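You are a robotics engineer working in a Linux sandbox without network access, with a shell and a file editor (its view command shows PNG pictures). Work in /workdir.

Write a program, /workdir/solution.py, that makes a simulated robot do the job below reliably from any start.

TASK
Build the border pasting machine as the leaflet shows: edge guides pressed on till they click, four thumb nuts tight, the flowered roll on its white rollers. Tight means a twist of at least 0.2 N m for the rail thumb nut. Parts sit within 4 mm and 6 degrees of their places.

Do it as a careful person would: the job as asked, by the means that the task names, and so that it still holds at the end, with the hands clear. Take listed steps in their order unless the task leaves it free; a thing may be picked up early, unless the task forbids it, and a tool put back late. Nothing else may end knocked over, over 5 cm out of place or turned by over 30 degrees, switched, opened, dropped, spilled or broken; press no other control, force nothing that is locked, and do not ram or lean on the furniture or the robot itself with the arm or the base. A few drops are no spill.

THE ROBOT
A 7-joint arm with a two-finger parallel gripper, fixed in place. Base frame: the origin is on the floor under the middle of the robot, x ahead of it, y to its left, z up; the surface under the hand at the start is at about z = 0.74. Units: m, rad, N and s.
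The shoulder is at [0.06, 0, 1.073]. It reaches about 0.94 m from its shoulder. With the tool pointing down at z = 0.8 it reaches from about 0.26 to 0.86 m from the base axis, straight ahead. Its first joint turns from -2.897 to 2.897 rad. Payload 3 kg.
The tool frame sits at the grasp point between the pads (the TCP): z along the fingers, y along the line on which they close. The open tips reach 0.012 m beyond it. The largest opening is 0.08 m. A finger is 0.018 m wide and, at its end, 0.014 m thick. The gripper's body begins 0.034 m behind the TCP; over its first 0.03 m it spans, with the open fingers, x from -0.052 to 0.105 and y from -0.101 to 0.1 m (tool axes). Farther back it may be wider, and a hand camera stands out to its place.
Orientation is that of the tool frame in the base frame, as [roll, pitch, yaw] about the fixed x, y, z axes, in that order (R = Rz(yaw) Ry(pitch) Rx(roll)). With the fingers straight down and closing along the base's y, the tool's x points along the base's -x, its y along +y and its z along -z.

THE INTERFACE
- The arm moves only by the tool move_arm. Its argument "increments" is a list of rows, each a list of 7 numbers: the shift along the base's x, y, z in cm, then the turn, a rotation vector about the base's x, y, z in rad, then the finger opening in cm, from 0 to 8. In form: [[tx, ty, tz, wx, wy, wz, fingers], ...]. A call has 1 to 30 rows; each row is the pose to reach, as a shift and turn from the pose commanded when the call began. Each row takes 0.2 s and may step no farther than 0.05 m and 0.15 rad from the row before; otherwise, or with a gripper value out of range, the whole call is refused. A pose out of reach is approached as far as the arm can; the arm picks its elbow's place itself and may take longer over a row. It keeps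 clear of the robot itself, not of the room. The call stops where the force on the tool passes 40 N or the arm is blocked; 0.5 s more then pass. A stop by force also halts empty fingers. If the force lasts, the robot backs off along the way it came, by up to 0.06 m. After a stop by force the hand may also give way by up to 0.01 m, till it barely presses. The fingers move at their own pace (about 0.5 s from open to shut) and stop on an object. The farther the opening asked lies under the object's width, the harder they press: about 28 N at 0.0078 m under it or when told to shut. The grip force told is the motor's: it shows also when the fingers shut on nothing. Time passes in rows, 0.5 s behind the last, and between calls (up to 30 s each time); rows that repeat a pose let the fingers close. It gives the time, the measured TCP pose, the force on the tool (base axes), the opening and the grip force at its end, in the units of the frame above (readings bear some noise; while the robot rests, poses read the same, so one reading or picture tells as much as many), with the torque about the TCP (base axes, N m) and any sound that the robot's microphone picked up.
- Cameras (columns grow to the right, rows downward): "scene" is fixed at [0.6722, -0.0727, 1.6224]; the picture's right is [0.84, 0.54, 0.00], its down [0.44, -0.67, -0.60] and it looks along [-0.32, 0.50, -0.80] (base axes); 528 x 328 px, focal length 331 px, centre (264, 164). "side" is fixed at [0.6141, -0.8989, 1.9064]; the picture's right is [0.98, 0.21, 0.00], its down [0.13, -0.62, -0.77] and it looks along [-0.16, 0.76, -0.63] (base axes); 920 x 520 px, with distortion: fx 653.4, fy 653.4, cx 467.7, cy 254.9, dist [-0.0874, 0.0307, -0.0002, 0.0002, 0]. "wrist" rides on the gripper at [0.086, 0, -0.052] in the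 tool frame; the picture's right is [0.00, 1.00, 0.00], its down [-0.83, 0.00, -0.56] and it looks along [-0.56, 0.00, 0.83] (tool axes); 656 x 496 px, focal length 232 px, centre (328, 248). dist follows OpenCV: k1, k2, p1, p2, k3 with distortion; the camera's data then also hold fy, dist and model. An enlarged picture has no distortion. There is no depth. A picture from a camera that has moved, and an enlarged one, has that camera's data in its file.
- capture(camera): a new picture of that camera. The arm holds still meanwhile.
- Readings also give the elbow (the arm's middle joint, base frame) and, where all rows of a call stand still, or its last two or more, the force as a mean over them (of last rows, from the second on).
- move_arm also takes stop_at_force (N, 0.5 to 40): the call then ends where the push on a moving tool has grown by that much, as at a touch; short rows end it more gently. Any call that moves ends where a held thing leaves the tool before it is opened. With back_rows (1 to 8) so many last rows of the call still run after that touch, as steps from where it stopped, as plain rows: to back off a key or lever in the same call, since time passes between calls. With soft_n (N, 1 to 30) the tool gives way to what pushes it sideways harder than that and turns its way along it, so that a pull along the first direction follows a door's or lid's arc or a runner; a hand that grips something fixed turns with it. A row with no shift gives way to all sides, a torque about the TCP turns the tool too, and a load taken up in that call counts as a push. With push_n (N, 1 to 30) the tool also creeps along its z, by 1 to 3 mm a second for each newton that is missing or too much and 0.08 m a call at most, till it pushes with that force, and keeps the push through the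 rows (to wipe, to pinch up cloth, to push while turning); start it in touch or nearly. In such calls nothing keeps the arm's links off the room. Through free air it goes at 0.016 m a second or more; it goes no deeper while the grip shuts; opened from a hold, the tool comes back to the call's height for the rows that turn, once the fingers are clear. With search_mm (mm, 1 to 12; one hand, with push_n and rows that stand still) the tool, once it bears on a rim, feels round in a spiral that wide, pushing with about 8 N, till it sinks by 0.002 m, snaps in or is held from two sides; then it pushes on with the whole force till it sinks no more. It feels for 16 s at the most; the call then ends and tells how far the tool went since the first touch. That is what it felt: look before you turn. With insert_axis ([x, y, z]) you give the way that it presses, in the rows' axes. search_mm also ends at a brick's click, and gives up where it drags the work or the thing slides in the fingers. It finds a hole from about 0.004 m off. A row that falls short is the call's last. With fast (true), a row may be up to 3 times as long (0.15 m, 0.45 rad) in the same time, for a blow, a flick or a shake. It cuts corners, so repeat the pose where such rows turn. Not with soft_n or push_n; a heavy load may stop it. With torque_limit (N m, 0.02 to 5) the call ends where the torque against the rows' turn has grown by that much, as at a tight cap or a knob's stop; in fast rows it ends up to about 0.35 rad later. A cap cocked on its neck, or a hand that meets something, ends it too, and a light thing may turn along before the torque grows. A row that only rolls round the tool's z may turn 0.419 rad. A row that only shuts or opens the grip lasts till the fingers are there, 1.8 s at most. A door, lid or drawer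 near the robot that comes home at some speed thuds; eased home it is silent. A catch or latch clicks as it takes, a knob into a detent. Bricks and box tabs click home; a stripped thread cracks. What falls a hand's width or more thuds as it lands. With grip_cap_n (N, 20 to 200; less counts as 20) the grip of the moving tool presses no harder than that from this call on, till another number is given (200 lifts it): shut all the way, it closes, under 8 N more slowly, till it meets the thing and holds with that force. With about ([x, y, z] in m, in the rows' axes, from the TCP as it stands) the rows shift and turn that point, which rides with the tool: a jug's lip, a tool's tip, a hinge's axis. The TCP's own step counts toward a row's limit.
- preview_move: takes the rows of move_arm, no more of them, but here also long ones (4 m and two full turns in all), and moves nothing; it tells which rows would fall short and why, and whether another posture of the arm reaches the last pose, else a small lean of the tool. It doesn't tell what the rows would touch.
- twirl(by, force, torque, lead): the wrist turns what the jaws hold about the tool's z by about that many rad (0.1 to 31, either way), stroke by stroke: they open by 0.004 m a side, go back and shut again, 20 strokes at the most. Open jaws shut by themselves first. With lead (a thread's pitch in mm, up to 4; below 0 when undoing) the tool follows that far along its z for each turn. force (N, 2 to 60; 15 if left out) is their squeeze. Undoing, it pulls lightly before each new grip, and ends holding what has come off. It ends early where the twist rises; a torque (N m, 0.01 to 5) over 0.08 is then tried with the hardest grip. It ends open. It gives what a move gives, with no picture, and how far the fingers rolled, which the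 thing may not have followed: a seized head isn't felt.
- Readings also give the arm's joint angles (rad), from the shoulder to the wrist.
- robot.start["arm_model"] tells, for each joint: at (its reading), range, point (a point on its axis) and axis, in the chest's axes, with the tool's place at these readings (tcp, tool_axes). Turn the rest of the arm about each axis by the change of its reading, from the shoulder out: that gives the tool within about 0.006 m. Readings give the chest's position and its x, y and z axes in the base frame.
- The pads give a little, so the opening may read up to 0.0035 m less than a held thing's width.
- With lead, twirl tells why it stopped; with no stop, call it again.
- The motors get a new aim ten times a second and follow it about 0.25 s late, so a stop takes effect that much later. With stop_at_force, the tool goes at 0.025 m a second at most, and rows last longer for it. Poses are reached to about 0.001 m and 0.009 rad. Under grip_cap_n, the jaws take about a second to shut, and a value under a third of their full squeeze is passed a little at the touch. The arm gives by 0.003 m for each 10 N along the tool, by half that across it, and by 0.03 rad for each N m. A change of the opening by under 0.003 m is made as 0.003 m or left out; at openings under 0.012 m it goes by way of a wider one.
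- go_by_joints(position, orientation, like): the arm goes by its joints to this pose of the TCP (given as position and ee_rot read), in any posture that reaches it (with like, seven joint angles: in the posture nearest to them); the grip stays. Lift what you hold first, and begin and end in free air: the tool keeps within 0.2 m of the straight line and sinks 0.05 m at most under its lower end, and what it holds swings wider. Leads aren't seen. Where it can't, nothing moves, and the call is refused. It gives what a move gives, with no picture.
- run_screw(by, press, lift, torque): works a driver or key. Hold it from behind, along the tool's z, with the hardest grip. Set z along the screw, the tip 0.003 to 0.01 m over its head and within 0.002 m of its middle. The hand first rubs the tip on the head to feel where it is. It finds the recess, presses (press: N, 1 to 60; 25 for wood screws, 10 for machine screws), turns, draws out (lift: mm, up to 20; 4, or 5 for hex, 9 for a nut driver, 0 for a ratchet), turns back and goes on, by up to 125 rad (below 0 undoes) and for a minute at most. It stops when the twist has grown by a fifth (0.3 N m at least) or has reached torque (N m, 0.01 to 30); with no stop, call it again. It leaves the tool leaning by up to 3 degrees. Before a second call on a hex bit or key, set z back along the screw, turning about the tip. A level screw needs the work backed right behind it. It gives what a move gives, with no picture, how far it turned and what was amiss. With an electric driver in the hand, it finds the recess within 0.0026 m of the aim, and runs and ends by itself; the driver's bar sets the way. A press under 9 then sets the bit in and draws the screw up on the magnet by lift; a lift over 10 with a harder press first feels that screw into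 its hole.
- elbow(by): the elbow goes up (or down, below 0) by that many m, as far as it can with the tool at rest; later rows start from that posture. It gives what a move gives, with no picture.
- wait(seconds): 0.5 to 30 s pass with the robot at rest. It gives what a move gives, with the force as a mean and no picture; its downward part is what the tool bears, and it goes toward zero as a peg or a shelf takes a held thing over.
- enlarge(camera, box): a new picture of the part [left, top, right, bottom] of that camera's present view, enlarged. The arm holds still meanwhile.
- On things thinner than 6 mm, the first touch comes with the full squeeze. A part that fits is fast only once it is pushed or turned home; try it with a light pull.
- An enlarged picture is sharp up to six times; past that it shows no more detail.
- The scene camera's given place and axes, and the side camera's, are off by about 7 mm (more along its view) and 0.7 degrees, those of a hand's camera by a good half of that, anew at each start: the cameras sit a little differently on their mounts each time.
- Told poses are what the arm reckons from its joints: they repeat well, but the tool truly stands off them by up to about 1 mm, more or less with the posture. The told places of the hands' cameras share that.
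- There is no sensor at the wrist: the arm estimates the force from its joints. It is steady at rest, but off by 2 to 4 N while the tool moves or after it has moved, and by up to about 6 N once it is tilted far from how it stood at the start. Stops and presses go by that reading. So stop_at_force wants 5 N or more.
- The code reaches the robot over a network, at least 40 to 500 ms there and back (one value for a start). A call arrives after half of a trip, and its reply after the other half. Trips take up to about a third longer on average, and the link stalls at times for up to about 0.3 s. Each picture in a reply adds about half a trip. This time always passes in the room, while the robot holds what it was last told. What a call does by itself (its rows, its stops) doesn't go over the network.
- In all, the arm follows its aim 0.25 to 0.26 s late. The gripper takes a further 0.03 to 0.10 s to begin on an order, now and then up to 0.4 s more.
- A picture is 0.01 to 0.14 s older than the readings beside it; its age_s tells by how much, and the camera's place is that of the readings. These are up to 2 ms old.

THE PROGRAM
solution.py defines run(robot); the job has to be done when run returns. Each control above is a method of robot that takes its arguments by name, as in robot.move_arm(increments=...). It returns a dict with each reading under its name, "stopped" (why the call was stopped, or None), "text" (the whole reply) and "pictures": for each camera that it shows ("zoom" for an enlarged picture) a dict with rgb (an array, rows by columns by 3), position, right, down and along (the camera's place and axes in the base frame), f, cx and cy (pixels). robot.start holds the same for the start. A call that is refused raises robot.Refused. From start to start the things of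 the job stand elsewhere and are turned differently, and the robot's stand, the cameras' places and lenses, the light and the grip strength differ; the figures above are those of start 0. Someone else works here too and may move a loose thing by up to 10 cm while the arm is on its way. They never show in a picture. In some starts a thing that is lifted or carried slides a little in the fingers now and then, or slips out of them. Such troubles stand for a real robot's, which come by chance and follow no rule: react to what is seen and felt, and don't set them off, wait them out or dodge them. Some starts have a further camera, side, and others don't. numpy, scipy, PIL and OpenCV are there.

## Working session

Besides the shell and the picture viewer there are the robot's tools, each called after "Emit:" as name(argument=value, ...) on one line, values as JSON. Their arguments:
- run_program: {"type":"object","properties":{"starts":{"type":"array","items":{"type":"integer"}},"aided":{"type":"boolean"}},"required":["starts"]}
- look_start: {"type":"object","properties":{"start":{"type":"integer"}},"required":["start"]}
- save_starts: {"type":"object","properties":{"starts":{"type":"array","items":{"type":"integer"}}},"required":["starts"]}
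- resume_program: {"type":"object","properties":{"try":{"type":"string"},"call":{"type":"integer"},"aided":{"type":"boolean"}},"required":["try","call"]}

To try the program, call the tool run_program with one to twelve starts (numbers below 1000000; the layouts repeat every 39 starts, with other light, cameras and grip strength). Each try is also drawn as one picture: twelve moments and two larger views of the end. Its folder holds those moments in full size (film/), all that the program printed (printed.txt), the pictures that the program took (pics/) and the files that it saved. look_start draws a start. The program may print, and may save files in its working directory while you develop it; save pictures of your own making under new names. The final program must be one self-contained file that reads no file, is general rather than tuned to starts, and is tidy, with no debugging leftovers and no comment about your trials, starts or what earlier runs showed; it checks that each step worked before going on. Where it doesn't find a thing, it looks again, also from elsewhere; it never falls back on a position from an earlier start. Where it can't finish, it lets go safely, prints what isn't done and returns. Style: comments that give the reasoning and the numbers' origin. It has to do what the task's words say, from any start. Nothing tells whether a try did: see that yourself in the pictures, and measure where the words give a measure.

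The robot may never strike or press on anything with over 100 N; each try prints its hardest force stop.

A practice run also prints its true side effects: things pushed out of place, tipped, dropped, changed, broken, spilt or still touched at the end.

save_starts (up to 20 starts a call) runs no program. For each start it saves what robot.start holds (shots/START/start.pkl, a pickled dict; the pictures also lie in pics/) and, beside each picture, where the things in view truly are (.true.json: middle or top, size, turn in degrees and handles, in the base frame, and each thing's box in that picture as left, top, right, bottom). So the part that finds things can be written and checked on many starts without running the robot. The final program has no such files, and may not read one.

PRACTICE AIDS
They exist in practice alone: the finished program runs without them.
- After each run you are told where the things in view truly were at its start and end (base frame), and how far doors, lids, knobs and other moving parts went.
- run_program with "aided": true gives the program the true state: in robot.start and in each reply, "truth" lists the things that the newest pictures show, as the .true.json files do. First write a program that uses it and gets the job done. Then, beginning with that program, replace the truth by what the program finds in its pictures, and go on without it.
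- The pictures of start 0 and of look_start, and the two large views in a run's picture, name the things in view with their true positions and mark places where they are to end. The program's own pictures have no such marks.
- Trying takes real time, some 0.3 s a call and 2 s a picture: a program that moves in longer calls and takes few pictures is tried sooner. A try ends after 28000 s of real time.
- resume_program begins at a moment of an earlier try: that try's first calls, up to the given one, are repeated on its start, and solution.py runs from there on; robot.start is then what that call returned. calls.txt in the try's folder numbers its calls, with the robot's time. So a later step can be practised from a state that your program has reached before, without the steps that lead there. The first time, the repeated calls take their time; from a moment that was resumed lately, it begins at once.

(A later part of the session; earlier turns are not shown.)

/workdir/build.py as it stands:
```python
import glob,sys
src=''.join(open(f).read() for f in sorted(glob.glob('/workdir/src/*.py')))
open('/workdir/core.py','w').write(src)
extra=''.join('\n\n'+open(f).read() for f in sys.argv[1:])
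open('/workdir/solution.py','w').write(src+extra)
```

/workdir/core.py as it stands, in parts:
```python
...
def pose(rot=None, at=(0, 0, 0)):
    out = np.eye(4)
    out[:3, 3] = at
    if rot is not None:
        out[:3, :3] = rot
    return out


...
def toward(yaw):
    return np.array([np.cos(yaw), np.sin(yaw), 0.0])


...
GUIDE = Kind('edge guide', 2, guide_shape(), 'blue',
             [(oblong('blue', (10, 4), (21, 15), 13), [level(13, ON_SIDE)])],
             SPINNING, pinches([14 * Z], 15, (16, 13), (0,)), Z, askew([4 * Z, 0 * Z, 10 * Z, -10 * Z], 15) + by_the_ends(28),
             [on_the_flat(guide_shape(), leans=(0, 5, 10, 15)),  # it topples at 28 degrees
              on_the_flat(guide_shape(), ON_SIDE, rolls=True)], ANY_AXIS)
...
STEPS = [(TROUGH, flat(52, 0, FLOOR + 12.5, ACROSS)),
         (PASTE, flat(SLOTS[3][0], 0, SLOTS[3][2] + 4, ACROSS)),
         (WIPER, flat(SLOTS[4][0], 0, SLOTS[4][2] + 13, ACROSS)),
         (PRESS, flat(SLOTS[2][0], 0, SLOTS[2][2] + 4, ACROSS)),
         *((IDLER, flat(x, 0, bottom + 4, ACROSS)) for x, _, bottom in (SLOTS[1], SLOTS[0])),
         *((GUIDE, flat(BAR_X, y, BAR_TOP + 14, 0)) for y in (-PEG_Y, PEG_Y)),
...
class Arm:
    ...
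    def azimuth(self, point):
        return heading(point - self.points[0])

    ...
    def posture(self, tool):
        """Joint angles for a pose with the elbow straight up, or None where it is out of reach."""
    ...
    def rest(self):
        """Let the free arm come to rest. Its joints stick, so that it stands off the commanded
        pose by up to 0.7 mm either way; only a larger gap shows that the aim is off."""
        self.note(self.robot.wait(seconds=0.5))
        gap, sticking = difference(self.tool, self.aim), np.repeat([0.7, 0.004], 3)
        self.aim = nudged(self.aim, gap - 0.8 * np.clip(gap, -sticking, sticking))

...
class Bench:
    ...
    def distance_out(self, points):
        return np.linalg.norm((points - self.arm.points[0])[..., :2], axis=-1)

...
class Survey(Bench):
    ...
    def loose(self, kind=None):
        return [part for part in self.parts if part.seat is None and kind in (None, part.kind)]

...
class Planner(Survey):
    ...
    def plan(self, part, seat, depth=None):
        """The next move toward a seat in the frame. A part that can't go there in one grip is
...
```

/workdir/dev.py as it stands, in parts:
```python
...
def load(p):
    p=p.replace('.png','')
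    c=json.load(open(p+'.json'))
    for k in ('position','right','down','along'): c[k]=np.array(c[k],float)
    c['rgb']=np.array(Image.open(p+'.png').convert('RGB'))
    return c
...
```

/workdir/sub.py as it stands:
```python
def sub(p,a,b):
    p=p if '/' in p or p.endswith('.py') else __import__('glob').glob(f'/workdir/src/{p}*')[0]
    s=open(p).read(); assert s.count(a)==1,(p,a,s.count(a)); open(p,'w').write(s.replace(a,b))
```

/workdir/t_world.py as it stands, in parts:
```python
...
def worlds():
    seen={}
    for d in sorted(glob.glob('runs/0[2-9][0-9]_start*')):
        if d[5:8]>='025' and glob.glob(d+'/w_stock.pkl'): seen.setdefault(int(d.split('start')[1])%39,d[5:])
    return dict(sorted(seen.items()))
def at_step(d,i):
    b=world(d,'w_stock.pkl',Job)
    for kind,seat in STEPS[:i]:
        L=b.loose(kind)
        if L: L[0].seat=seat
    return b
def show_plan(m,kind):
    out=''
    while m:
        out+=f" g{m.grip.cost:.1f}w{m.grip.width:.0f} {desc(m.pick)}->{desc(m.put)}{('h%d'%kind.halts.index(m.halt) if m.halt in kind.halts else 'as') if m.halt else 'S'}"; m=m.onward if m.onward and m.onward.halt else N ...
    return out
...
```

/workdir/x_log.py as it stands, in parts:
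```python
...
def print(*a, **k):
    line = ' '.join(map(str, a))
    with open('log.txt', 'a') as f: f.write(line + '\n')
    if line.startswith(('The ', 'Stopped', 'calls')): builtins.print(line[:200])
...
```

```bash
cd /workdir && cat t_world.py t_why.py offline.py; nproc; free -g
```

```text
from offline import *
import sys
def worlds():
    seen={}
    for d in sorted(glob.glob('runs/0[2-9][0-9]_start*')):
        if d[5:8]>='025' and glob.glob(d+'/w_stock.pkl'): seen.setdefault(int(d.split('start')[1])%39,d[5:])
    return dict(sorted(seen.items()))
def at_step(d,i):
    b=world(d,'w_stock.pkl',Job)
    for kind,seat in STEPS[:i]:
        L=b.loose(kind)
        if L: L[0].seat=seat
    return b
def show_plan(m,kind):
    out=''
    while m:
        out+=f" g{m.grip.cost:.1f}w{m.grip.width:.0f} {desc(m.pick)}->{desc(m.put)}{('h%d'%kind.halts.index(m.halt) if m.halt in kind.halts else 'as') if m.halt else 'S'}"; m=m.onward if m.onward and m.onward.halt else None
    return out
if __name__=='__main__':
  W=worlds()
  for s in (map(int,sys.argv[1:]) if len(sys.argv)>1 else W):
    b=at_step(W[s],6)
    for p in b.loose(GUIDE):
        t=time.time(); m=None
        for b.daring in (0,1.6):
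            m=b.plan(p,STEPS[6][1])
            if m: break
            o=b.make_way(p)
            if o:
                print('   away:',o[0].kind.name,show_plan(o[1],o[0].kind)); was=o[0].pose; o[0].pose=o[1].place@o[1].stance; m=b.plan(p,STEPS[6][1]); o[0].pose=was
                if m: break
        print(s,'r%d'%np.linalg.norm((p.pose[:3,3]-b.arm.points[0])[:2]),'d',b.daring,show_plan(m,GUIDE) or 'NONE','%.0fs'%(time.time()-t),flush=True)
    #(b.loose(ROLL)[0]); print('   roll',show_plan(m,ROLL))
from t_world import *
import collections
def why(b,part,grips):
    things=around(part.pose[:3,3],300,b.things(part)); names={id(k.shape):k.name for k in KINDS}; names.update({id(LEAFLET):'leaflet',id(FRAME):'frame',id(BENCH_SLAB):'bench',id(ROLLER_BOARD):'rboard',id(RAIL_BOARD):'lboard'})
    C=collections.Counter(); best=[]
    for g in grips:
        tools=comings(part,g); cs=slant_costs(tools)
        for t,c in zip(tools,cs):
            if c==np.inf: continue
            o=max(13,g.width+5)
            rs={names.get(id(s),'cloth'):room(t,o,[(s,w)],5) for s,w in things}
            if rs['bench']<-1.6: continue
            r=b.reachable(t) and b.reachable(shifted(t@pose(None,-HOVER*Z),40*Z))
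            k=min(rs,key=rs.get)
            if r: C[k if rs[k]<0 else 'free']+=1; best.append((round(float(rs[k]),1),k,g.width,round(c*10)))
    print('   ',dict(C),sorted(best)[::-1][:4])
if __name__=='__main__':
  W=worlds()
  for s in (3,10):
    b=at_step(W[s],6); p=b.loose(ROLL)[0]; print(s); why(b,p,ROLL.grips)
from runview import *
exec(open('x_log.py').read().split('_fit = fit')[0]); del print; exec('def desc'+open('x_log.py').read().split('def desc')[1].split('_check_grip =')[0])
def world(d,w='w_stock.pkl',cls=None):
    s=int(d.split('start')[1])%39
    class F: start=pickle.load(open(f'/workdir/shots/{s}/start.pkl','rb'))
    b=(cls or Planner)(F); restore(b,pickle.load(open(f'runs/{d}/{w}','rb'))); return b
def plot(b,out=None,scale=1.0,centre=None,size=(900,700),extra=()):
    im=np.full((size[1],size[0],3),255,np.uint8); c=b.frame[:2,3] if centre is None else np.array(centre[:2])
    P=lambda p:np.int32((np.asarray(p)[...,:2]-c)*[scale,-scale]+np.array(size)/2)
    for sh,w in b.things()[1:]+list(extra):
        for cs,_ in sh.solids: cv2.polylines(im,[cv2.convexHull(P(apply(w,cs)))],True,(0,0,0) if sh is not FRAME else (0,128,0),1)
    for p in b.parts:
        if p.kind.axis is Z: cv2.line(im,P(p.pose[:3,3]),P(apply(p.pose,25*Z)),(255,0,0),1)
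    cv2.circle(im,P([60,0]),6,(0,0,255),-1)
    if out: Image.fromarray(im).save(out)
    return im
def boards_over(R,b,n):
    if n not in R.files: n=min(R.files,key=lambda k:abs(k-n))
    v=R(n); im=R.raw(n).copy()
    for sh,w in b.boards.items():
        for cs,_ in sh.solids:
            top=apply(w,cs[cs[:,2]>1][[0,1,3,2]])
            seg=np.vstack([np.linspace(top[i],top[(i+1)%4],60) for i in range(4)]); seg=seg[v.depth(seg)>20]
            for p in v.project(seg):
                if abs(p).max()<3000: cv2.circle(im,(int(p[0]),int(p[1])),1,(255,0,255),-1)
    return im
2
               total        used        free      shared  buff/cache   available
Mem:               3           0           3           0           0           3
Swap:              0           0           0
```

```bash
cd /workdir && cat t_grip2.py; cat digest.py; ls runs | tail -20; diff src_bak5/30_arm.py src/30_arm.py
```

```text
from t_world import *
D=pickle.load(open(f'v/grips_{sys.argv[1]}.pkl','rb')); Rs={}
def find(imp,k,v,was):
    B={'shift':(2,0.3,2),'turn':(0.02,0.05,0.02),'axes':v.tool[:3,:3],'slack':0.01}
    F=[fit(imp,k.colour,v.tool@s@was,[v],3,**B) for s in SLIDES]
    def score(f):
        d=difference(inv(v.tool)@f[0],was); return f[1]-0.005*np.linalg.norm(d[:3])-0.002*np.linalg.norm(d[3:])/DEG
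    return max(F,key=score)
for d,name,a,c,gt,_ in D:
    R=Rs.setdefault(d,None) or Run(d); Rs[d]=R; k=[k for k in KINDS if k.name==name][0]; v,u=R(a),R(c)
    w,q=fit(k.shape,k.colour,v.tool@inv(gt),[v],3,shift=(1,.3,1),turn=(.02,.02,.02),axes=v.tool[:3,:3],slack=.01)
    was=inv(v.tool)@w; imp=Imprint(v,k.shape,k.colour,w); out=''
    for true in (np.eye(4),pose(spin(Y*4*DEG),(3,0,4)),pose(spin(-Y*10*DEG),(0,0,2))):
        w2,q2=find(imp,k,u,inv(true)@was); e=difference(inv(u.tool)@w2,was)
        out+=' | %.2f %4.1f %4.1f %4.1f'%(q2,e[0],e[2],e[4]/DEG)
    print(d[-2:],name[-6:].rjust(6),a,'n%3d'%imp.samples.shape[1],out,flush=True)
import sys,glob,re
"""python digest.py RUN-prefix : troubles and weakest fits per start"""
for d in sorted(glob.glob(f'/workdir/runs/{sys.argv[1]}*'),key=lambda d:int(d.split('start')[1])):
    try: L=open(d+'/log.txt').read().splitlines()
    except OSError: print(d,'no log'); continue
    q={}; step=''; out=[]; tw=[]; ff=''
    for l in L:
        m=re.match(r'   fit (\w+) (\w+) pic(\d+) n=(\d) q=([\d.]+)',l)
        if m and m[1]!='recognise': q.setdefault(m[1],[]).append((float(m[5]),m[2],m[3]))
        m=re.match(r'   grip pic(\d+) q=([\d.]+) d=(\[.*?\]) r=(\[.*?\])',l)
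        if m:
            q.setdefault('grip',[]).append((float(m[2]),step,m[1]))
            if max(map(abs,eval(m[3])))>2.5 or max(map(abs,eval(m[4])))>5: out.append(f'  s{step} slid'+l[7:])
        if l.startswith('== step'): step=l.split()[2]
        elif l.startswith('   stock'): stock=l[8:].split('mount')[0]
        elif l.startswith('   tighten'):
            m=re.match(r'   tighten (\S+) (\[.*\]) (\S+)',l); tw.append(round(max(eval(m[2]))-float(m[1]),2)); ff=m[3]
        elif 'search_mm' in l: out.append(f'  s{step} search')
        elif 'heard' in l and 'snap' not in l: out.append(f'  s{step} '+l.split()[0]+l[l.index("['"):][:60])
        elif not l.startswith(' ') and (': ' in l or 'daring 0.0' not in l) and not l.startswith(('calls','The machine')): out.append(f'  s{step} '+l[:150])
    print(d.split('/')[-1],L[-2][:24] if len(L)>1 else '',L[-1][:30],'|',stock if 'stock' in dir() else '','grip',ff,'tw',tw)
    print('   minq',{k:min(v) for k,v in q.items()})
    n=int(sys.argv[2]) if len(sys.argv)>2 else 8
    for l in out[:n]: print(l)
    if len(out)>n: print('  ...',len(out)-n,'more')
025_start1
025_start2
025_start3
025_start4
025_start5
025_start6
025_start7
025_start9
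026_start10
026_start13
026_start14
026_start17
026_start18
026_start19
026_start21
026_start28
026_start32
026_start34
026_start35
026_start38
61c61,62
<         self.limits[0, 3] = 0.62  # short of the stretched elbow, where the arm can't be steered
---
>         # Short of a stretched elbow and a straight or flipped wrist, where the arm can't be steered.
>         self.limits[0, 3], self.limits[:, 4], self.limits[0, 5] = 0.62, (-1.4, 1.4), 0.3
110,111c111,113
<     def sweep(self, start, end, stride=30.0):
<         """Poses from one to another, turning the way round that the last joint allows."""
---
>     def sweep(self, start, end, roll, stride):
>         """Poses from one to another, turning the way round that the last joint allows; it has to
>         roll by about so much."""
113,114c115
<         joints = self.posture(end)
<         turn = wrap(self.azimuth(end[:3, 3]) - self.azimuth(start[:3, 3])) - (joints[6] - self.joints[6])
---
>         turn = wrap(self.azimuth(end[:3, 3]) - self.azimuth(start[:3, 3])) - roll
```

```bash
cd /workdir && for s in 2 9; do echo "--- $s"; grep -n -A14 "== step 6" runs/025_start$s/log.txt | cut -c1-220; done; echo; grep -n "edge guide" runs/025_start9/log.txt | cut -c1-200 | head -12;  grep -n "edge guide" runs/025_start2/log.txt | cut -c1-200 | head -12
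```

```text
--- 2
84:== step 6 edge guide from call 321
85-edge guide g2.0 [3.2 x0 y-22 o20] [0.5 x0 y60 o23] halt0 daring 0.0 call 321 4s at [287.0, 753.0, 755.0]
86-   fit check_part blue pic324 n=1 q=0.94 d=[0.1, 0.0, 0.2] r=[-1.0, -0.4, -0.1]
87-   fit check_part blue pic327 n=2 q=0.92 d=[0.0, -0.0, 0.4] r=[-1.2, -0.4, -0.1]
88-   grip pic333 q=0.83 d=[-0.2, -0.2, -0.3] r=[-0.1, -0.7, -0.2] w=13.9
89-   grip pic337 q=0.87 d=[0.1, -0.0, -0.1] r=[0.0, 0.2, 0.1] w=13.9
90-   lowered [0.1, 0.4, 0.2] F [-1.1, -1.7, 2.0]
91-   fit recognise blue pic347 n=2 q=0.90 d=[-0.0, 0.0, -0.0] r=[-0.0, -0.0, 9.6]
92-edge guide g0.0 [0.0 x0 y0 o27] [1.0 x0 y0 o23] seat daring 0.0 call 347 0s at [203.0, 609.0, 762.0]
93-   fit check_part blue pic350 n=1 q=0.90 d=[-0.8, 1.4, -0.8] r=[6.0, 3.6, -0.0]
94-   fit check_part blue pic353 n=2 q=0.88 d=[-0.1, 0.1, 0.1] r=[0.1, 0.1, -0.0]
95-   grip pic359 q=0.76 d=[0.4, 0.3, -0.4] r=[-0.0, -0.5, -0.0] w=14.1
96-   fit fit_frame green pic362 n=1 q=0.82 d=[-0.3, -0.1, -0.0] r=[0.0, -0.0, 0.0]
97-   fit fit_frame green pic365 n=2 q=0.82 d=[0.0, 0.1, 0.1] r=[0.0, -0.1, -0.0]
98-   grip pic367 q=0.82 d=[0.0, 0.0, 0.0] r=[-0.1, 0.3, -0.0] w=14.1
--- 9
84:== step 6 edge guide from call 319
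85-edge guide g0.0 [1.8 x0 y0 o40] [0.5 x0 y0 o36] halt1 daring 0.0 call 319 4s at [237.0, 468.0, 748.0]
86-   fit check_part blue pic323 n=1 q=0.93 d=[-0.3, 0.1, 0.0] r=[0.4, -0.3, 0.1]
87-   fit check_part blue pic326 n=2 q=0.94 d=[-0.3, 0.2, -0.1] r=[0.3, -0.2, 0.3]
88-   #328 move_arm rows=15 {'stop_at_force': 7.0} t=630 z=759.8 F=[-0.2, 0.0, 2.6] w=40.0 q3=-0.02 stopped in row 13: the force on the tool changed by as much as was asked; the commanded po 
89-edge guide: the edge guide could not be reached by the fingers
90-   fit recognise blue pic335 n=2 q=0.91 d=[-0.0, -0.0, 0.0] r=[0.3, 0.5, 0.0]
91-edge guide g0.0 [2.0 x0 y0 o40] [0.5 x0 y0 o36] halt1 daring 0.0 call 335 4s at [237.0, 468.0, 748.0]
92-   fit check_part blue pic339 n=1 q=0.92 d=[-0.7, 0.4, -0.1] r=[0.5, -0.3, 0.1]
93-   fit check_part blue pic342 n=2 q=0.94 d=[-0.7, 0.5, -0.4] r=[0.4, -0.3, 0.4]
94-   #344 move_arm rows=15 {'stop_at_force': 7.0} t=669 z=759.9 F=[-0.8, -0.9, 1.1] w=40.0 q3=-0.03 stopped in row 13: the force on the tool changed by as much as was asked; the commanded po 
95-edge guide: the edge guide could not be reached by the fingers
96-   fit recognise blue pic351 n=2 q=0.91 d=[-0.0, -0.0, 0.0] r=[0.8, 1.1, -0.0]
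97-edge guide g0.0 [2.0 x0 y0 o40] [0.5 x0 y0 o36] halt1 daring 0.0 call 351 6s at [237.0, 468.0, 748.0]
98-   fit check_part blue pic355 n=1 q=0.93 d=[-0.5, 0.6, 0.0] r=[0.4, -0.3, -0.0]

84:== step 6 edge guide from call 319
85:edge guide g0.0 [1.8 x0 y0 o40] [0.5 x0 y0 o36] halt1 daring 0.0 call 319 4s at [237.0, 468.0, 748.0]
89:edge guide: the edge guide could not be reached by the fingers
91:edge guide g0.0 [2.0 x0 y0 o40] [0.5 x0 y0 o36] halt1 daring 0.0 call 335 4s at [237.0, 468.0, 748.0]
95:edge guide: the edge guide could not be reached by the fingers
97:edge guide g0.0 [2.0 x0 y0 o40] [0.5 x0 y0 o36] halt1 daring 0.0 call 351 6s at [237.0, 468.0, 748.0]
101:edge guide: the edge guide could not be reached by the fingers
103:edge guide g0.0 [1.8 x0 y0 o40] [0.5 x0 y0 o36] halt1 daring 0.0 call 367 4s at [237.0, 468.0, 748.0]
107:edge guide: the edge guide could not be reached by the fingers
109:edge guide g0.0 [2.0 x0 y0 o40] [0.5 x0 y0 o36] halt1 daring 0.0 call 383 6s at [237.0, 468.0, 748.0]
113:edge guide: the edge guide could not be reached by the fingers
115:edge guide g0.0 [1.9 x0 y0 o40] [0.5 x0 y0 o36] halt1 daring 0.0 call 399 6s at [238.0, 468.0, 748.0]
84:== step 6 edge guide from call 321
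85:edge guide g2.0 [3.2 x0 y-22 o20] [0.5 x0 y60 o23] halt0 daring 0.0 call 321 4s at [287.0, 753.0, 755.0]
92:edge guide g0.0 [0.0 x0 y0 o27] [1.0 x0 y0 o23] seat daring 0.0 call 347 0s at [203.0, 609.0, 762.0]
103:== step 7 edge guide from call 382
104:edge guide: no edge guide was found that the fingers can get at
105:edge guide: no edge guide was found that the fingers can get at
106:edge guide: no edge guide was found that the fingers can get at
107:edge guide: no edge guide was found that the fingers can get at
108:edge guide: no edge guide was found that the fingers can get at
109:edge guide: no edge guide was found that the fingers can get at
110:edge guide: no edge guide was found that the fingers can get at
111:edge guide: no edge guide was found that the fingers can get at
```

```bash
cd /workdir && cat > /tmp/lim.py <<'E'
import pickle,numpy as np
s=pickle.load(open('/workdir/shots/0/start.pkl','rb'))
print(np.array(s['arm_model']['range']))
E
python /tmp/lim.py; head -c 1500 runs/025_start2/calls.txt; ls runs/025_start2 | head -20
```

```text
[[-2.86234  2.86234]
 [-1.72788  1.72788]
 [-2.86234  2.86234]
 [ 0.10472  3.03687]
 [-2.86234  2.86234]
 [-0.57596  3.12414]
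 [-3.64774  2.07694]]
1 6.6 s move_arm
2 7.7 s wait
3 7.8 s enlarge
4 11.1 s move_arm
5 12.2 s wait
6 12.3 s enlarge
7 16.0 s move_arm
8 17.1 s wait
9 17.2 s enlarge
10 20.1 s move_arm
11 21.1 s wait
12 21.2 s enlarge
13 24.7 s move_arm
14 25.8 s wait
15 25.9 s enlarge
16 29.6 s move_arm
17 30.7 s wait
18 30.8 s enlarge
19 34.2 s move_arm
20 35.4 s wait
21 35.4 s enlarge
22 38.3 s move_arm
23 39.4 s wait
24 39.5 s enlarge
25 43.2 s move_arm
26 44.3 s wait
27 44.4 s enlarge
28 51.9 s move_arm
29 53.0 s wait
30 53.0 s enlarge
31 58.1 s move_arm
32 59.2 s wait
33 59.3 s enlarge
34 64.4 s move_arm
35 65.5 s wait
36 65.6 s enlarge
37 67.3 s elbow
38 72.3 s move_arm
39 73.4 s wait
40 73.5 s enlarge
41 79.2 s move_arm
42 82.2 s move_arm
43 83.3 s wait
44 83.4 s enlarge
45 84.5 s wait
46 84.7 s enlarge
47 118.2 s move_arm
48 119.2 s wait
49 119.3 s enlarge
50 124.0 s move_arm
51 125.1 s wait
52 125.2 s enlarge
53 133.5 s move_arm
54 134.6 s wait
55 134.7 s enlarge
56 139.4 s move_arm
57 140.5 s wait
58 140.6 s enlarge
59 149.0 s move_arm
60 150.2 s wait
61 150.3 s enlarge
62 155.0 s move_arm
63 156.1 s wait
64 156.2 s enlarge
65 158.6 s move_arm
66 159.7 s wait
67 159.7 s enlarge
68 164.4 s move_arm
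69 165.5 s wait
70 165.6 s enlarge
71 170.8 s move_arm
72 171.9 s wait
73 172.0 s enlarge
74 176.7 s move_arm
75 177.8 s wait
76 177.9 s enlarge
77 182.8 s move_arm
78 183.9 s wait
79 184.0 s enlarge
80 188.7 s move_arm
81 189.7 s wait
82 189.8 s enlarge
83 198.9 s move_arm
84 200.0 s wait
85 200.1 s enlarge
8calls.txt
film
film.png
log.txt
pics
printed.txt
solution.py
tools.pkl
w_1.pkl
w_2.pkl
w_3.pkl
w_4.pkl
w_5.pkl
w_6.pkl
w_7.pkl
w_stock.pkl
```

```bash
cd /workdir && cat > t_lim.py <<'E'
from t_world import *
W=worlds()
for s in map(int,sys.argv[3:]):
    b=at_step(W[s],6); b.arm.limits[:,4]=(-float(sys.argv[1]),float(sys.argv[1])); b.arm.limits[0,5]=float(sys.argv[2])
    for p in b.loose(GUIDE):
        t=time.time(); m=None
        for b.daring in (0,1.6):
            m=b.plan(p,STEPS[6][1])
            if m: break
        J=lambda h:np.round(b.arm.posture(h.tool)[3:6],2).tolist()
        print(s,'r%d'%b.distance_out(p.pose[:3,3]),'d',b.daring,show_plan(m,GUIDE) or 'NONE',(J(m.pick),J(m.put)) if m else '',(J(m.onward.pick),J(m.onward.put)) if m and m.onward and m.onward.halt else '','%.0fs'%(time.time()-t),flush=True)
E
(python t_lim.py 2.7 -0.45 1 2 4 9 14 > /tmp/a.txt &  python t_lim.py 1.4 0.3 1 2 4 9 14 > /tmp/b.txt; wait); cat /tmp/a.txt; echo; cat /tmp/b.txt
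```

```text
1 r656 d 0  g3.4w15 [3.9 x-10 y-11 o20]->[0.4 x-3 y65 o23]h0 ([1.48, -0.18, 0.98], [2.18, -2.47, 0.87])  1s
1 r825 d 0  g3.4w15 [3.3 x10 y-10 o20]->[0.5 x0 y65 o23]h0 ([1.02, 0.01, 0.67], [2.16, -2.66, 0.82])  1s
2 r786 d 0  g1.0w15 [4.1 x0 y-22 o20]->[0.4 x0 y60 o23]h0 ([1.33, 0.47, 0.51], [2.12, -2.28, 0.77])  1s
2 r779 d 0  g2.0w15 [2.4 x0 y9 o27]->[0.2 x0 y10 o23]h1 g1.0w15 [4.1 x0 y-20 o27]->[0.4 x0 y60 o23]h0 ([0.85, -0.17, 1.09], [2.14, 0.1, 0.59]) ([2.22, -1.6, 0.07], [2.12, -2.28, 0.77]) 3s
4 r632 d 0  g2.0w15 [5.8 x0 y40 o20]->[0.0 x5 y-41 o23]h0 ([1.64, -0.81, 1.03], [2.18, 2.34, 0.37])  1s
4 r748 d 0  g3.1w15 [0.6 x0 y-1 o27]->[0.0 x0 y0 o23]h1 g2.0w15 [4.0 x0 y-30 o23]->[0.3 x0 y60 o23]h0 ([1.18, -0.01, 0.86], [2.06, -0.0, 0.45]) ([2.36, -0.17, -0.41], [2.36, -2.08, 0.91]) 3s
9 r500 d 0  g0.0w28 [2.0 x0 y0 o40]->[0.9 x0 y0 o36]h1 g1.0w15 [3.5 x0 y-20 o20]->[0.8 x0 y60 o23]h0 ([2.35, -0.01, 0.28], [1.9, -0.0, 0.53]) ([2.06, 0.84, 0.07], [2.25, -2.33, 0.82]) 5s
9 r817 d 1.6 NONE   3s
14 r760 d 0  g0.0w15 [1.5 x0 y1 o23]->[0.7 x0 y60 o23]h0 ([1.14, 0.01, 0.9], [1.92, -2.29, 0.69])  1s
14 r822 d 0  g2.0w15 [4.2 x0 y-31 o23]->[0.4 x0 y60 o23]h0 ([1.21, -0.72, 0.4], [1.93, -2.29, 0.69])  1s

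1 r656 d 1.6  g2.0w15 [5.6 x-10 y-21 o20]->[2.9 x0 y60 o23]h0 ([1.26, -0.14, 1.26], [1.48, -0.87, 1.45])  18s
1 r825 d 1.6  g2.0w15 [5.1 x10 y-20 o20]->[2.8 x0 y60 o23]h0 ([1.13, 0.29, 0.49], [1.37, -0.82, 1.52])  22s
2 r786 d 0  g1.0w15 [4.1 x0 y-22 o20]->[0.4 x0 y55 o23]h0 ([1.33, 0.47, 0.51], [1.26, -0.63, 1.59])  2s
2 r779 d 1.6  g2.1w15 [2.5 x0 y1 o27]->[1.3 x0 y0 o20]h1 g0.0w15 [5.6 x0 y-20 o20]->[0.5 x0 y55 o23]h0 ([0.92, 0.02, 1.0], [1.7, -0.0, 0.63]) ([1.72, -0.6, 0.64], [1.27, -0.64, 1.59]) 28s
4 r632 d 0  g2.0w15 [5.8 x0 y40 o20]->[0.1 x2 y-40 o23]h0 ([1.64, -0.81, 1.03], [1.98, 0.91, 0.92])  1s
4 r748 d 0  g3.1w15 [0.6 x0 y-1 o27]->[0.5 x0 y0 o23]h1 g1.0w15 [3.3 x0 y-20 o20]->[0.9 x0 y60 o23]h0 ([1.18, -0.01, 0.86], [2.07, -0.0, 0.45]) ([2.14, 1.03, 0.3], [0.93, -0.52, 1.88]) 8s
9 r500 d 1.6  g3.4w15 [4.3 x10 y-10 o20]->[0.3 x0 y-10 o23]h1 g2.4w15 [1.9 x0 y-10 o23]->[0.3 x3 y65 o23]h0 ([2.27, 0.42, 0.53], [1.7, 0.12, 0.81]) ([1.95, -0.27, 0.34], [1.18, 0.54, 1.85]) 11s
9 r817 d 1.6 NONE   3s
14 r760 d 0  g0.0w15 [1.5 x0 y1 o23]->[1.0 x0 y55 o23]h0 ([1.14, 0.01, 0.9], [0.98, -0.72, 1.62])  2s
14 r822 d 1.6  g1.0w15 [5.4 x0 y-31 o20]->[0.1 x0 y55 o23]h0 ([1.21, -0.72, 0.4], [0.97, -0.72, 1.63])  18s
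```

```bash
cd /workdir && python digest.py 025 5 | cut -c1-230; grep -h "y[-]*[4-7][0-9] o" runs/025_start*/log.txt | cut -c1-150 | sort | uniq | head -20
```

```text
025_start1 thumb nut: no thumb nut  Stopped: the thumb nut could n |  {} boards 2 fixtures 3  grip 31.9 tw [0.38]
   minq {'check_part': (0.11, 'blue', '321'), 'grip': (0.75, '7', '449'), 'fit_frame': (0.24, 'green', '498'), 'check_seat': (0.76, 'black', '258')}
  s2 slid pic218 q=0.89 d=[0.5, 0.1, 3.0] r=[0.0, 3.1, -0.0] w=3.0
  s6 edge guide: the edge guide is not where it was
  s7 edge guide: the edge guide has slid too far in the fingers
  s7 edge guide: the arm was held up on its way (None)
  s7 edge guide: the frame is not where it was
  ... 13 more
025_start2 Stopped: the edge guide  calls 383 real 1134 s |  {} boards 2 fixtures 3  grip  tw []
   minq {'check_part': (0.86, 'white', '145'), 'grip': (0.76, '6', '359'), 'fit_frame': (0.79, 'green', '154'), 'check_seat': (0.68, 'black', '261')}
  s7 edge guide: no edge guide was found that the fingers can get at
  s7 edge guide: no edge guide was found that the fingers can get at
  s7 edge guide: no edge guide was found that the fingers can get at
  s7 edge guide: no edge guide was found that the fingers can get at
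  s7 edge guide: no edge guide was found that the fingers can get at
  ... 8 more
025_start3 Stopped: the edge guide  calls 408 real 997 s |  {} boards 2 fixtures 3  grip  tw []
   minq {'check_part': (0.53, 'blue', '327'), 'grip': (0.68, '4', '281'), 'fit_frame': (0.73, 'green', '231'), 'check_seat': (0.73, 'blue', '407')}
  s6 edge guide: the edge guide is not where it was
  s7 edge guide: no edge guide was found that the fingers can get at
  s7 edge guide: no edge guide was found that the fingers can get at
  s7 edge guide: no edge guide was found that the fingers can get at
  s7 edge guide: no edge guide was found that the fingers can get at
  ... 9 more
025_start4 The machine is built. calls 812 real 2540 s |  {} boards 2 fixtures 3  grip 24.8 tw [0.38, 0.43, 0.35, 0.36]
   minq {'check_part': (0.28, 'white', '142'), 'grip': (0.78, '6', '371'), 'fit_frame': (0.75, 'green', '607'), 'check_seat': (0.64, 'black', '294')}
  s0 trough: the trough is not where it was
  s0 trough: the trough is not where it was
  s0 trough: the trough is not where it was
025_start5 The machine is built. calls 804 real 2714 s |  {} boards 2 fixtures 3  grip 28.5 tw [0.27, 0.37, 0.32, 0.4]
   minq {'check_part': (0.72, 'brass', '603'), 'grip': (0.77, '3', '244'), 'fit_frame': (0.71, 'green', '733'), 'check_seat': (0.75, 'black', '263')}
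  s7 edge guide: the arm was held up on its way (None)
  s7 slid pic456 q=0.81 d=[1.8, -0.5, -0.2] r=[-0.2, 5.9, 0.0] w=14.0
025_start6 The machine is built. calls 948 real 2664 s |  {} boards 2 fixtures 3  grip 41.0 tw [0.45, 0.58, 0.49, 0.39]
   minq {'check_part': (0.66, 'brass', '864'), 'grip': (0.72, '3', '336'), 'fit_frame': (0.6, 'green', '877'), 'check_seat': (0.7, 'black', '347')}
  s2 slid pic220 q=0.81 d=[1.1, -0.5, -7.3] r=[-0.7, -0.1, -0.0] w=3.0
  s2 wiper: the wiper has slid too far in the fingers
  s2 slid pic224 q=0.89 d=[-0.6, 0.3, 4.7] r=[0.1, 0.9, -0.0] w=3.0
  s2 slid pic254 q=0.85 d=[0.8, -0.4, -6.3] r=[-0.7, -0.9, 0.1] w=3.0
  s2 wiper: the wiper has slid too far in the fingers
  ... 11 more
025_start7 Stopped: the edge guide  calls 387 real 1100 s |  {} boards 2 fixtures 3  grip  tw []
   minq {'check_part': (0.72, 'blue', '355'), 'grip': (0.76, '6', '361'), 'fit_frame': (0.79, 'green', '154'), 'check_seat': (0.74, 'black', '257')}
  s6 slid pic361 q=0.76 d=[2.1, -0.1, -0.4] r=[0.1, 6.9, -0.0] w=14.0
  s6 search
  s7 edge guide: no edge guide was found that the fingers can get at
  s7 edge guide: no edge guide was found that the fingers can get at
  s7 edge guide: no edge guide was found that the fingers can get at
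  ... 10 more
025_start9 Stopped: the edge guide  calls 506 real 1157 s |  {} boards 2 fixtures 3  grip  tw []
   minq {'check_part': (0.9, 'black', '235'), 'grip': (0.76, '3', '249'), 'fit_frame': (0.77, 'green', '152'), 'check_seat': (0.74, 'black', '259')}
  s0 slid pic157 q=0.77 d=[0.6, -0.1, 7.0] r=[-0.2, 4.9, 0.2] w=2.2
  s6 edge guide: the edge guide could not be reached by the fingers
  s6 edge guide: the edge guide could not be reached by the fingers
  s6 edge guide: the edge guide could not be reached by the fingers
  s6 edge guide: the edge guide could not be reached by the fingers
  ... 9 more
edge guide g0.0 [0.0 x-28 y43 o6] [0.1 x1 y56 o23] halt0 daring 0.0 call 426 1s at [151.0, 558.0, 756.0]
edge guide g0.0 [0.0 x24 y59 o6] [0.3 x-2 y-1 o23] halt1 daring 0.0 call 451 4s at [380.0, 537.0, 756.0]
edge guide g0.0 [0.0 x4 y74 o6] [0.3 x-2 y-1 o23] halt1 daring 0.0 call 446 10s at [380.0, 537.0, 756.0]
edge guide g2.0 [3.2 x0 y-22 o20] [0.5 x0 y60 o23] halt0 daring 0.0 call 321 4s at [287.0, 753.0, 755.0]
edge guide g2.0 [4.4 x0 y-30 o20] [0.1 x-1 y55 o23] halt0 daring 0.0 call 346 3s at [287.0, 766.0, 755.0]
edge guide g2.0 [4.9 x0 y-31 o20] [0.1 x-1 y55 o23] halt0 daring 0.0 call 321 4s at [343.0, 739.0, 754.0]
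edge guide g2.0 [5.8 x0 y40 o20] [0.0 x2 y-40 o23] halt0 daring 0.0 call 356 2s at [318.0, 577.0, 756.0]
edge guide g3.4 [3.3 x10 y-10 o20] [0.5 x0 y65 o23] halt0 daring 0.0 call 318 1s at [301.0, 790.0, 755.0]
edge guide g3.4 [3.9 x-10 y-11 o20] [0.4 x0 y65 o23] halt0 daring 0.0 call 339 1s at [423.0, 546.0, 756.0]
thumb nut g0.0 [6.1 x0 y47 o37] [0.0 x0 y0 o33] seat daring 0.0 call 713 0s at [571.0, 75.0, 752.0]
```

```bash
cd /workdir
cat > /tmp/e.py <<'E'
import sys; sys.path.insert(0,'/workdir')
from sub import sub
sub('50','''                options += [(least + more, more, grip, stance @ twin)
                            for more, twin in zip(costs, kind.twins) if least + more < np.inf]
''','''                steepest = np.argsort(costs)[:2 if len(places) > 20 else None]  # open spots come in all headings
                options += [(least + costs[i], costs[i], grip, stance @ kind.twins[i])
                            for i in steepest if least + costs[i] < np.inf]
''')
sub('50','''if len(found) < 50 and all''','''if len(found) < 110 and all''')
sub('50','''for yaw in range(0, 360, 45) for place''','''for yaw in range(0, 360, 30) for place''')
E
python /tmp/e.py && python build.py && (python t_lim.py 1.4 0.3 1 2 4 9 14 3 7 > /tmp/a.txt &  python t_lim.py 1.4 0.3 5 6 10 17 21 34 35 > /tmp/b.txt; wait); cat /tmp/a.txt; echo; cat /tmp/b.txt
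```

```text
1 r656 d 0  g1.0w28 [1.2 x-1 y10 o36]->[0.2 x0 y0 o36]h1 g2.0w15 [4.6 x0 y-30 o27]->[0.0 x0 y55 o23]h0 ([1.72, -0.28, 0.68], [2.14, -0.0, 0.4]) ([2.15, 1.36, 0.45], [1.31, -0.66, 1.56]) 7s
1 r825 d 1.6  g2.0w15 [5.1 x10 y-20 o20]->[2.8 x0 y60 o23]h0 ([1.13, 0.29, 0.49], [1.07, -0.66, 1.74])  19s
2 r786 d 0  g1.0w15 [4.1 x0 y-22 o20]->[0.0 x0 y55 o23]h0 ([1.33, 0.47, 0.51], [0.98, -0.48, 1.8])  1s
2 r779 d 0  g1.0w15 [2.9 x0 y9 o23]->[0.5 x0 y10 o23]h1 g2.0w15 [4.1 x0 y-30 o20]->[0.0 x0 y55 o23]h0 ([0.85, -0.17, 1.09], [1.59, -0.16, 0.84]) ([1.86, 1.24, 0.36], [0.96, -0.48, 1.81]) 12s
4 r632 d 0  g2.0w15 [5.8 x0 y40 o20]->[0.1 x2 y-40 o23]h0 ([1.64, -0.81, 1.03], [1.98, 0.91, 0.92])  1s
4 r748 d 0  g3.1w15 [0.6 x0 y-1 o27]->[0.0 x0 y0 o23]h1 g2.0w15 [4.0 x0 y-30 o23]->[0.1 x0 y55 o23]h0 ([1.18, -0.01, 0.86], [2.08, -0.0, 0.44]) ([2.1, 1.17, 0.53], [2.03, -1.29, 1.02]) 13s
9 r500 d 1.6  g3.4w15 [4.3 x10 y-10 o20]->[0.4 x0 y-10 o23]h1 g2.0w15 [5.4 x10 y-20 o20]->[0.0 x0 y55 o23]h0 ([2.27, 0.42, 0.53], [1.81, 0.08, 0.77]) ([2.02, -1.03, 0.31], [1.21, -0.49, 1.7]) 8s
9 r817 d 1.6 NONE   3s
14 r760 d 0  g0.0w15 [1.5 x0 y1 o23]->[1.3 x0 y55 o23]h0 ([1.14, 0.01, 0.9], [1.77, -0.99, 1.21])  1s
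14 r822 d 0  g2.0w15 [4.2 x0 y-31 o23]->[0.1 x0 y55 o23]h0 ([1.21, -0.72, 0.4], [1.77, -0.98, 1.21])  1s
3 r790 d 0  g2.0w15 [3.5 x0 y-21 o20]->[0.4 x2 y60 o23]h0 ([1.38, 0.27, 0.38], [1.18, 0.7, 1.67])  1s
3 r837 d 1.6 NONE   3s
7 r770 d 1.6  g1.0w28 [0.2 x-1 y0 o40]->[0.4 x0 y0 o36]h1 g3.4w15 [3.9 x-10 y-10 o20]->[0.4 x3 y65 o23]h0 ([1.03, -0.0, 0.97], [1.98, 0.0, 0.49]) ([2.06, 0.6, 0.4], [1.09, 0.74, 1.77]) 21s
7 r862 d 1.6 NONE   5s

5 r695 d 1.6  g1.7w15 [0.1 x0 y-1 o27]->[0.2 x0 y0 o23]h1 g2.0w15 [5.4 x10 y-20 o20]->[3.1 x0 y60 o23]h0 ([1.57, 0.03, 0.68], [2.07, -0.0, 0.45]) ([2.12, -1.09, 0.34], [1.05, -0.41, 1.88]) 29s
5 r709 d 0  g1.7w28 [2.5 x-1 y-10 o36]->[0.3 x0 y0 o36]h1 g3.4w15 [3.5 x-10 y-10 o20]->[0.5 x3 y65 o23]h0 ([1.46, -0.25, 0.78], [1.92, -0.0, 0.53]) ([1.96, 0.52, 0.5], [1.03, 0.83, 1.73]) 11s
6 r697 d 0  g2.7w15 [2.0 x0 y1 o20]->[0.3 x0 y-20 o23]h1 g1.0w15 [3.7 x0 y-20 o20]->[1.1 x0 y55 o20]h0 ([1.56, 0.01, 0.68], [1.55, 0.3, 1.0]) ([1.91, -0.79, 0.38], [0.99, -0.16, 1.91]) 10s
6 r782 d 0  g4.1w15 [0.5 x0 y0 o23]->[0.3 x0 y-20 o23]h1 g1.0w15 [3.7 x0 y-20 o20]->[1.1 x0 y55 o20]h0 ([0.98, 0.01, 0.98], [1.51, 0.29, 1.02]) ([1.91, -0.79, 0.38], [0.99, -0.16, 1.91]) 7s
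10 r800 d 0  g1.0w15 [3.6 x0 y-21 o27]->[0.4 x0 y60 o23]h0 ([1.29, -0.27, 0.41], [1.11, 0.79, 1.62])  1s
10 r818 d 0  g5.8w28 [3.1 x0 y-10 o40]->[0.2 x0 y0 o36]h1 g2.0w15 [4.1 x0 y-30 o20]->[0.0 x0 y55 o23]h0 ([0.7, -0.1, 0.93], [2.04, 0.0, 0.47]) ([2.1, 1.34, 0.43], [1.33, -0.57, 1.6]) 3s
17 r770 d 0  g3.4w15 [1.2 x0 y-11 o27]->[1.3 x0 y65 o23]h0 ([1.4, -0.05, 0.56], [1.94, 1.34, 1.19])  1s
17 r640 d 1.6 NONE   26s
21 r827 d 0  g2.0w15 [2.1 x10 y0 o20]->[0.0 x0 y0 o23]h1 g2.0w15 [4.1 x0 y-30 o20]->[0.0 x0 y55 o23]h0 ([0.68, 0.03, 0.91], [1.98, 0.0, 0.5]) ([2.03, 1.39, 0.37], [1.41, -0.53, 1.59]) 10s
21 r796 d 0  g2.0w15 [2.8 x0 y21 o27]->[0.3 x0 y20 o23]h1 g3.4w15 [4.2 x0 y30 o20]->[1.9 x0 y-45 o23]h0 ([0.92, -0.45, 0.96], [2.14, -0.85, 0.45]) ([2.12, -1.1, 0.57], [1.86, 1.11, 0.91]) 5s
34 r812 d 0  g0.7w28 [3.1 x-1 y10 o33]->[0.9 x0 y0 o36]h1 g3.4w15 [1.0 x0 y-10 o27]->[0.4 x3 y65 o23]h0 ([0.9, -0.01, 0.81], [1.84, 0.0, 0.56]) ([2.0, 0.2, 0.3], [1.3, 0.74, 1.7]) 5s
34 r790 d 0  g1.0w15 [0.3 x0 y-1 o27]->[0.0 x0 y0 o23]h1 g3.4w15 [1.0 x0 y-10 o27]->[0.4 x3 y65 o23]h0 ([0.7, 0.01, 1.12], [1.85, 0.0, 0.56]) ([2.0, 0.2, 0.3], [1.3, 0.74, 1.7]) 2s
35 r692 d 0  g1.0w15 [4.0 x0 y-21 o20]->[0.0 x0 y55 o23]h0 ([1.13, 0.21, 1.24], [1.36, -0.47, 1.64])  1s
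35 r816 d 0  g2.0w15 [3.1 x-10 y-9 o27]->[0.1 x0 y-10 o23]h1 g2.0w15 [6.1 x0 y40 o20]->[0.1 x0 y-40 o23]h0 ([0.66, 0.24, 1.0], [2.11, 0.35, 0.51]) ([2.07, -1.16, 0.77], [1.89, 0.76, 1.03]) 12s
```

```bash
cd /workdir && cat > /tmp/e.py <<'E'
import sys; sys.path.insert(0,'/workdir')
from sub import sub
sub('50','''                # The hand stands a part up most easily when its top lies toward the robot.
                outward = toward(self.arm.azimuth(spot))
                found += [(cost + halt.rolls * (1 + place[:3, :3] @ halt.rest[:3, 2] @ outward), place)''',
'''                # The wrist bends most easily to a lying part whose top is away from the robot.
                outward = toward(self.arm.azimuth(spot))
                found += [(cost + halt.rolls * (1 - place[:3, :3] @ halt.rest[:3, 2] @ outward), place)''')
E
python /tmp/e.py && python build.py && (python t_lim.py 1.4 0.3 1 2 4 9 14 3 7 > /tmp/a.txt &  python t_lim.py 1.4 0.3 5 6 10 17 21 34 35 > /tmp/b.txt; wait); cat /tmp/a.txt /tmp/b.txt | grep -v "h0 (.*)  [0-9]s" | sed 's/(\[[^)]*) (\[/([/' 
```

```text
1 r656 d 1.6  g2.0w15 [5.6 x-10 y-21 o20]->[2.9 x0 y60 o23]h0 ([1.26, -0.14, 1.26], [1.23, -0.69, 1.66])  16s
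1 r825 d 0  g1.0w28 [2.9 x0 y-20 o36]->[0.0 x0 y0 o36]h1 g2.4w15 [5.1 x0 y30 o20]->[2.1 x3 y-45 o23]h0 ([0.93, 0.05, 1.55], [1.89, 1.17, 0.87]) 11s
2 r779 d 0  g3.1w15 [2.4 x0 y1 o27]->[0.1 x0 y0 o23]h1 g1.0w15 [3.9 x0 y-20 o20]->[0.0 x0 y55 o23]h0 ([1.28, 0.1, 1.2], [0.98, -0.48, 1.8]) 13s
4 r748 d 0  g3.1w15 [0.7 x0 y1 o27]->[0.0 x0 y0 o23]h1 g2.0w15 [5.8 x0 y40 o20]->[0.1 x2 y-40 o23]h0 ([1.32, -0.05, 1.53], [1.98, 0.91, 0.92]) 3s
9 r500 d 1.6  g3.4w15 [4.3 x10 y-10 o20]->[0.0 x0 y-10 o23]h1 g1.0w15 [6.9 x0 y40 o20]->[0.1 x2 y-40 o23]h0 ([1.24, -0.37, 1.48], [2.13, 1.33, 0.69]) 5s
9 r817 d 1.6 NONE   3s
3 r837 d 1.6 NONE   4s
7 r770 d 0  g1.0w15 [0.1 x0 y1 o27]->[0.0 x0 y0 o23]h1 g3.4w15 [4.6 x0 y30 o27]->[0.1 x3 y-45 o23]h0 ([1.86, -0.44, 0.99], [1.92, 1.38, 0.74]) 6s
7 r862 d 1.6 NONE   6s
5 r695 d 0  g1.7w28 [0.3 x-1 y0 o40]->[0.1 x0 y0 o36]h1 g1.0w15 [4.0 x0 y-20 o20]->[0.0 x0 y55 o23]h0 ([1.73, -0.03, 1.0], [1.21, -0.39, 1.75]) 8s
5 r709 d 0  g1.7w28 [2.5 x-1 y-10 o36]->[0.1 x0 y0 o36]h1 g1.0w15 [4.0 x0 y-20 o20]->[0.0 x0 y55 o23]h0 ([1.73, -0.03, 1.0], [1.21, -0.39, 1.75]) 7s
6 r697 d 0  g2.7w15 [2.0 x0 y1 o20]->[0.0 x0 y-20 o23]h1 g2.0w15 [5.4 x0 y40 o20]->[0.0 x3 y-35 o23]h0 ([1.4, -0.57, 1.29], [1.71, 0.93, 0.8]) 6s
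6 r782 d 0  g4.1w15 [0.5 x0 y0 o23]->[0.1 x0 y-20 o23]h1 g2.0w15 [5.8 x0 y40 o20]->[0.0 x0 y-35 o23]h0 ([1.41, -0.63, 1.23], [1.93, 1.08, 0.68]) 4s
10 r818 d 0  g5.8w28 [3.1 x0 y-10 o40]->[0.0 x0 y0 o36]h1 g2.0w15 [4.7 x0 y-30 o27]->[0.0 x0 y55 o23]h0 ([1.52, 0.05, 1.27], [1.33, -0.57, 1.6]) 3s
17 r640 d 1.6 NONE   28s
21 r827 d 0  g2.0w15 [2.5 x-10 y0 o20]->[0.0 x0 y0 o23]h1 g2.0w15 [5.9 x0 y40 o20]->[0.1 x2 y-40 o23]h0 ([1.17, -0.09, 1.59], [1.35, 0.71, 1.19]) 6s
21 r796 d 0  g2.0w15 [2.8 x0 y21 o27]->[0.2 x0 y20 o23]h1 g2.0w15 [5.9 x0 y40 o20]->[0.1 x2 y-40 o23]h0 ([1.17, -0.09, 1.59], [1.35, 0.71, 1.19]) 5s
34 r812 d 0  g0.7w28 [3.1 x-1 y10 o33]->[0.6 x0 y0 o36]h1 g2.0w15 [4.6 x0 y-30 o20]->[0.3 x0 y60 o23]h0 ([1.15, 0.07, 1.45], [1.01, 0.5, 1.86]) 5s
34 r790 d 0  g1.0w15 [0.4 x0 y1 o27]->[0.0 x0 y0 o23]h1 g1.0w15 [4.2 x0 y-20 o20]->[0.3 x0 y60 o23]h0 ([1.45, -0.12, 1.12], [1.03, 0.5, 1.85]) 3s
35 r816 d 0  g2.0w15 [3.1 x-10 y-9 o27]->[0.1 x0 y-10 o23]h1 g2.0w15 [6.0 x0 y40 o20]->[0.1 x0 y-40 o23]h0 ([1.85, -0.73, 1.05], [1.89, 0.76, 1.03]) 7s
```

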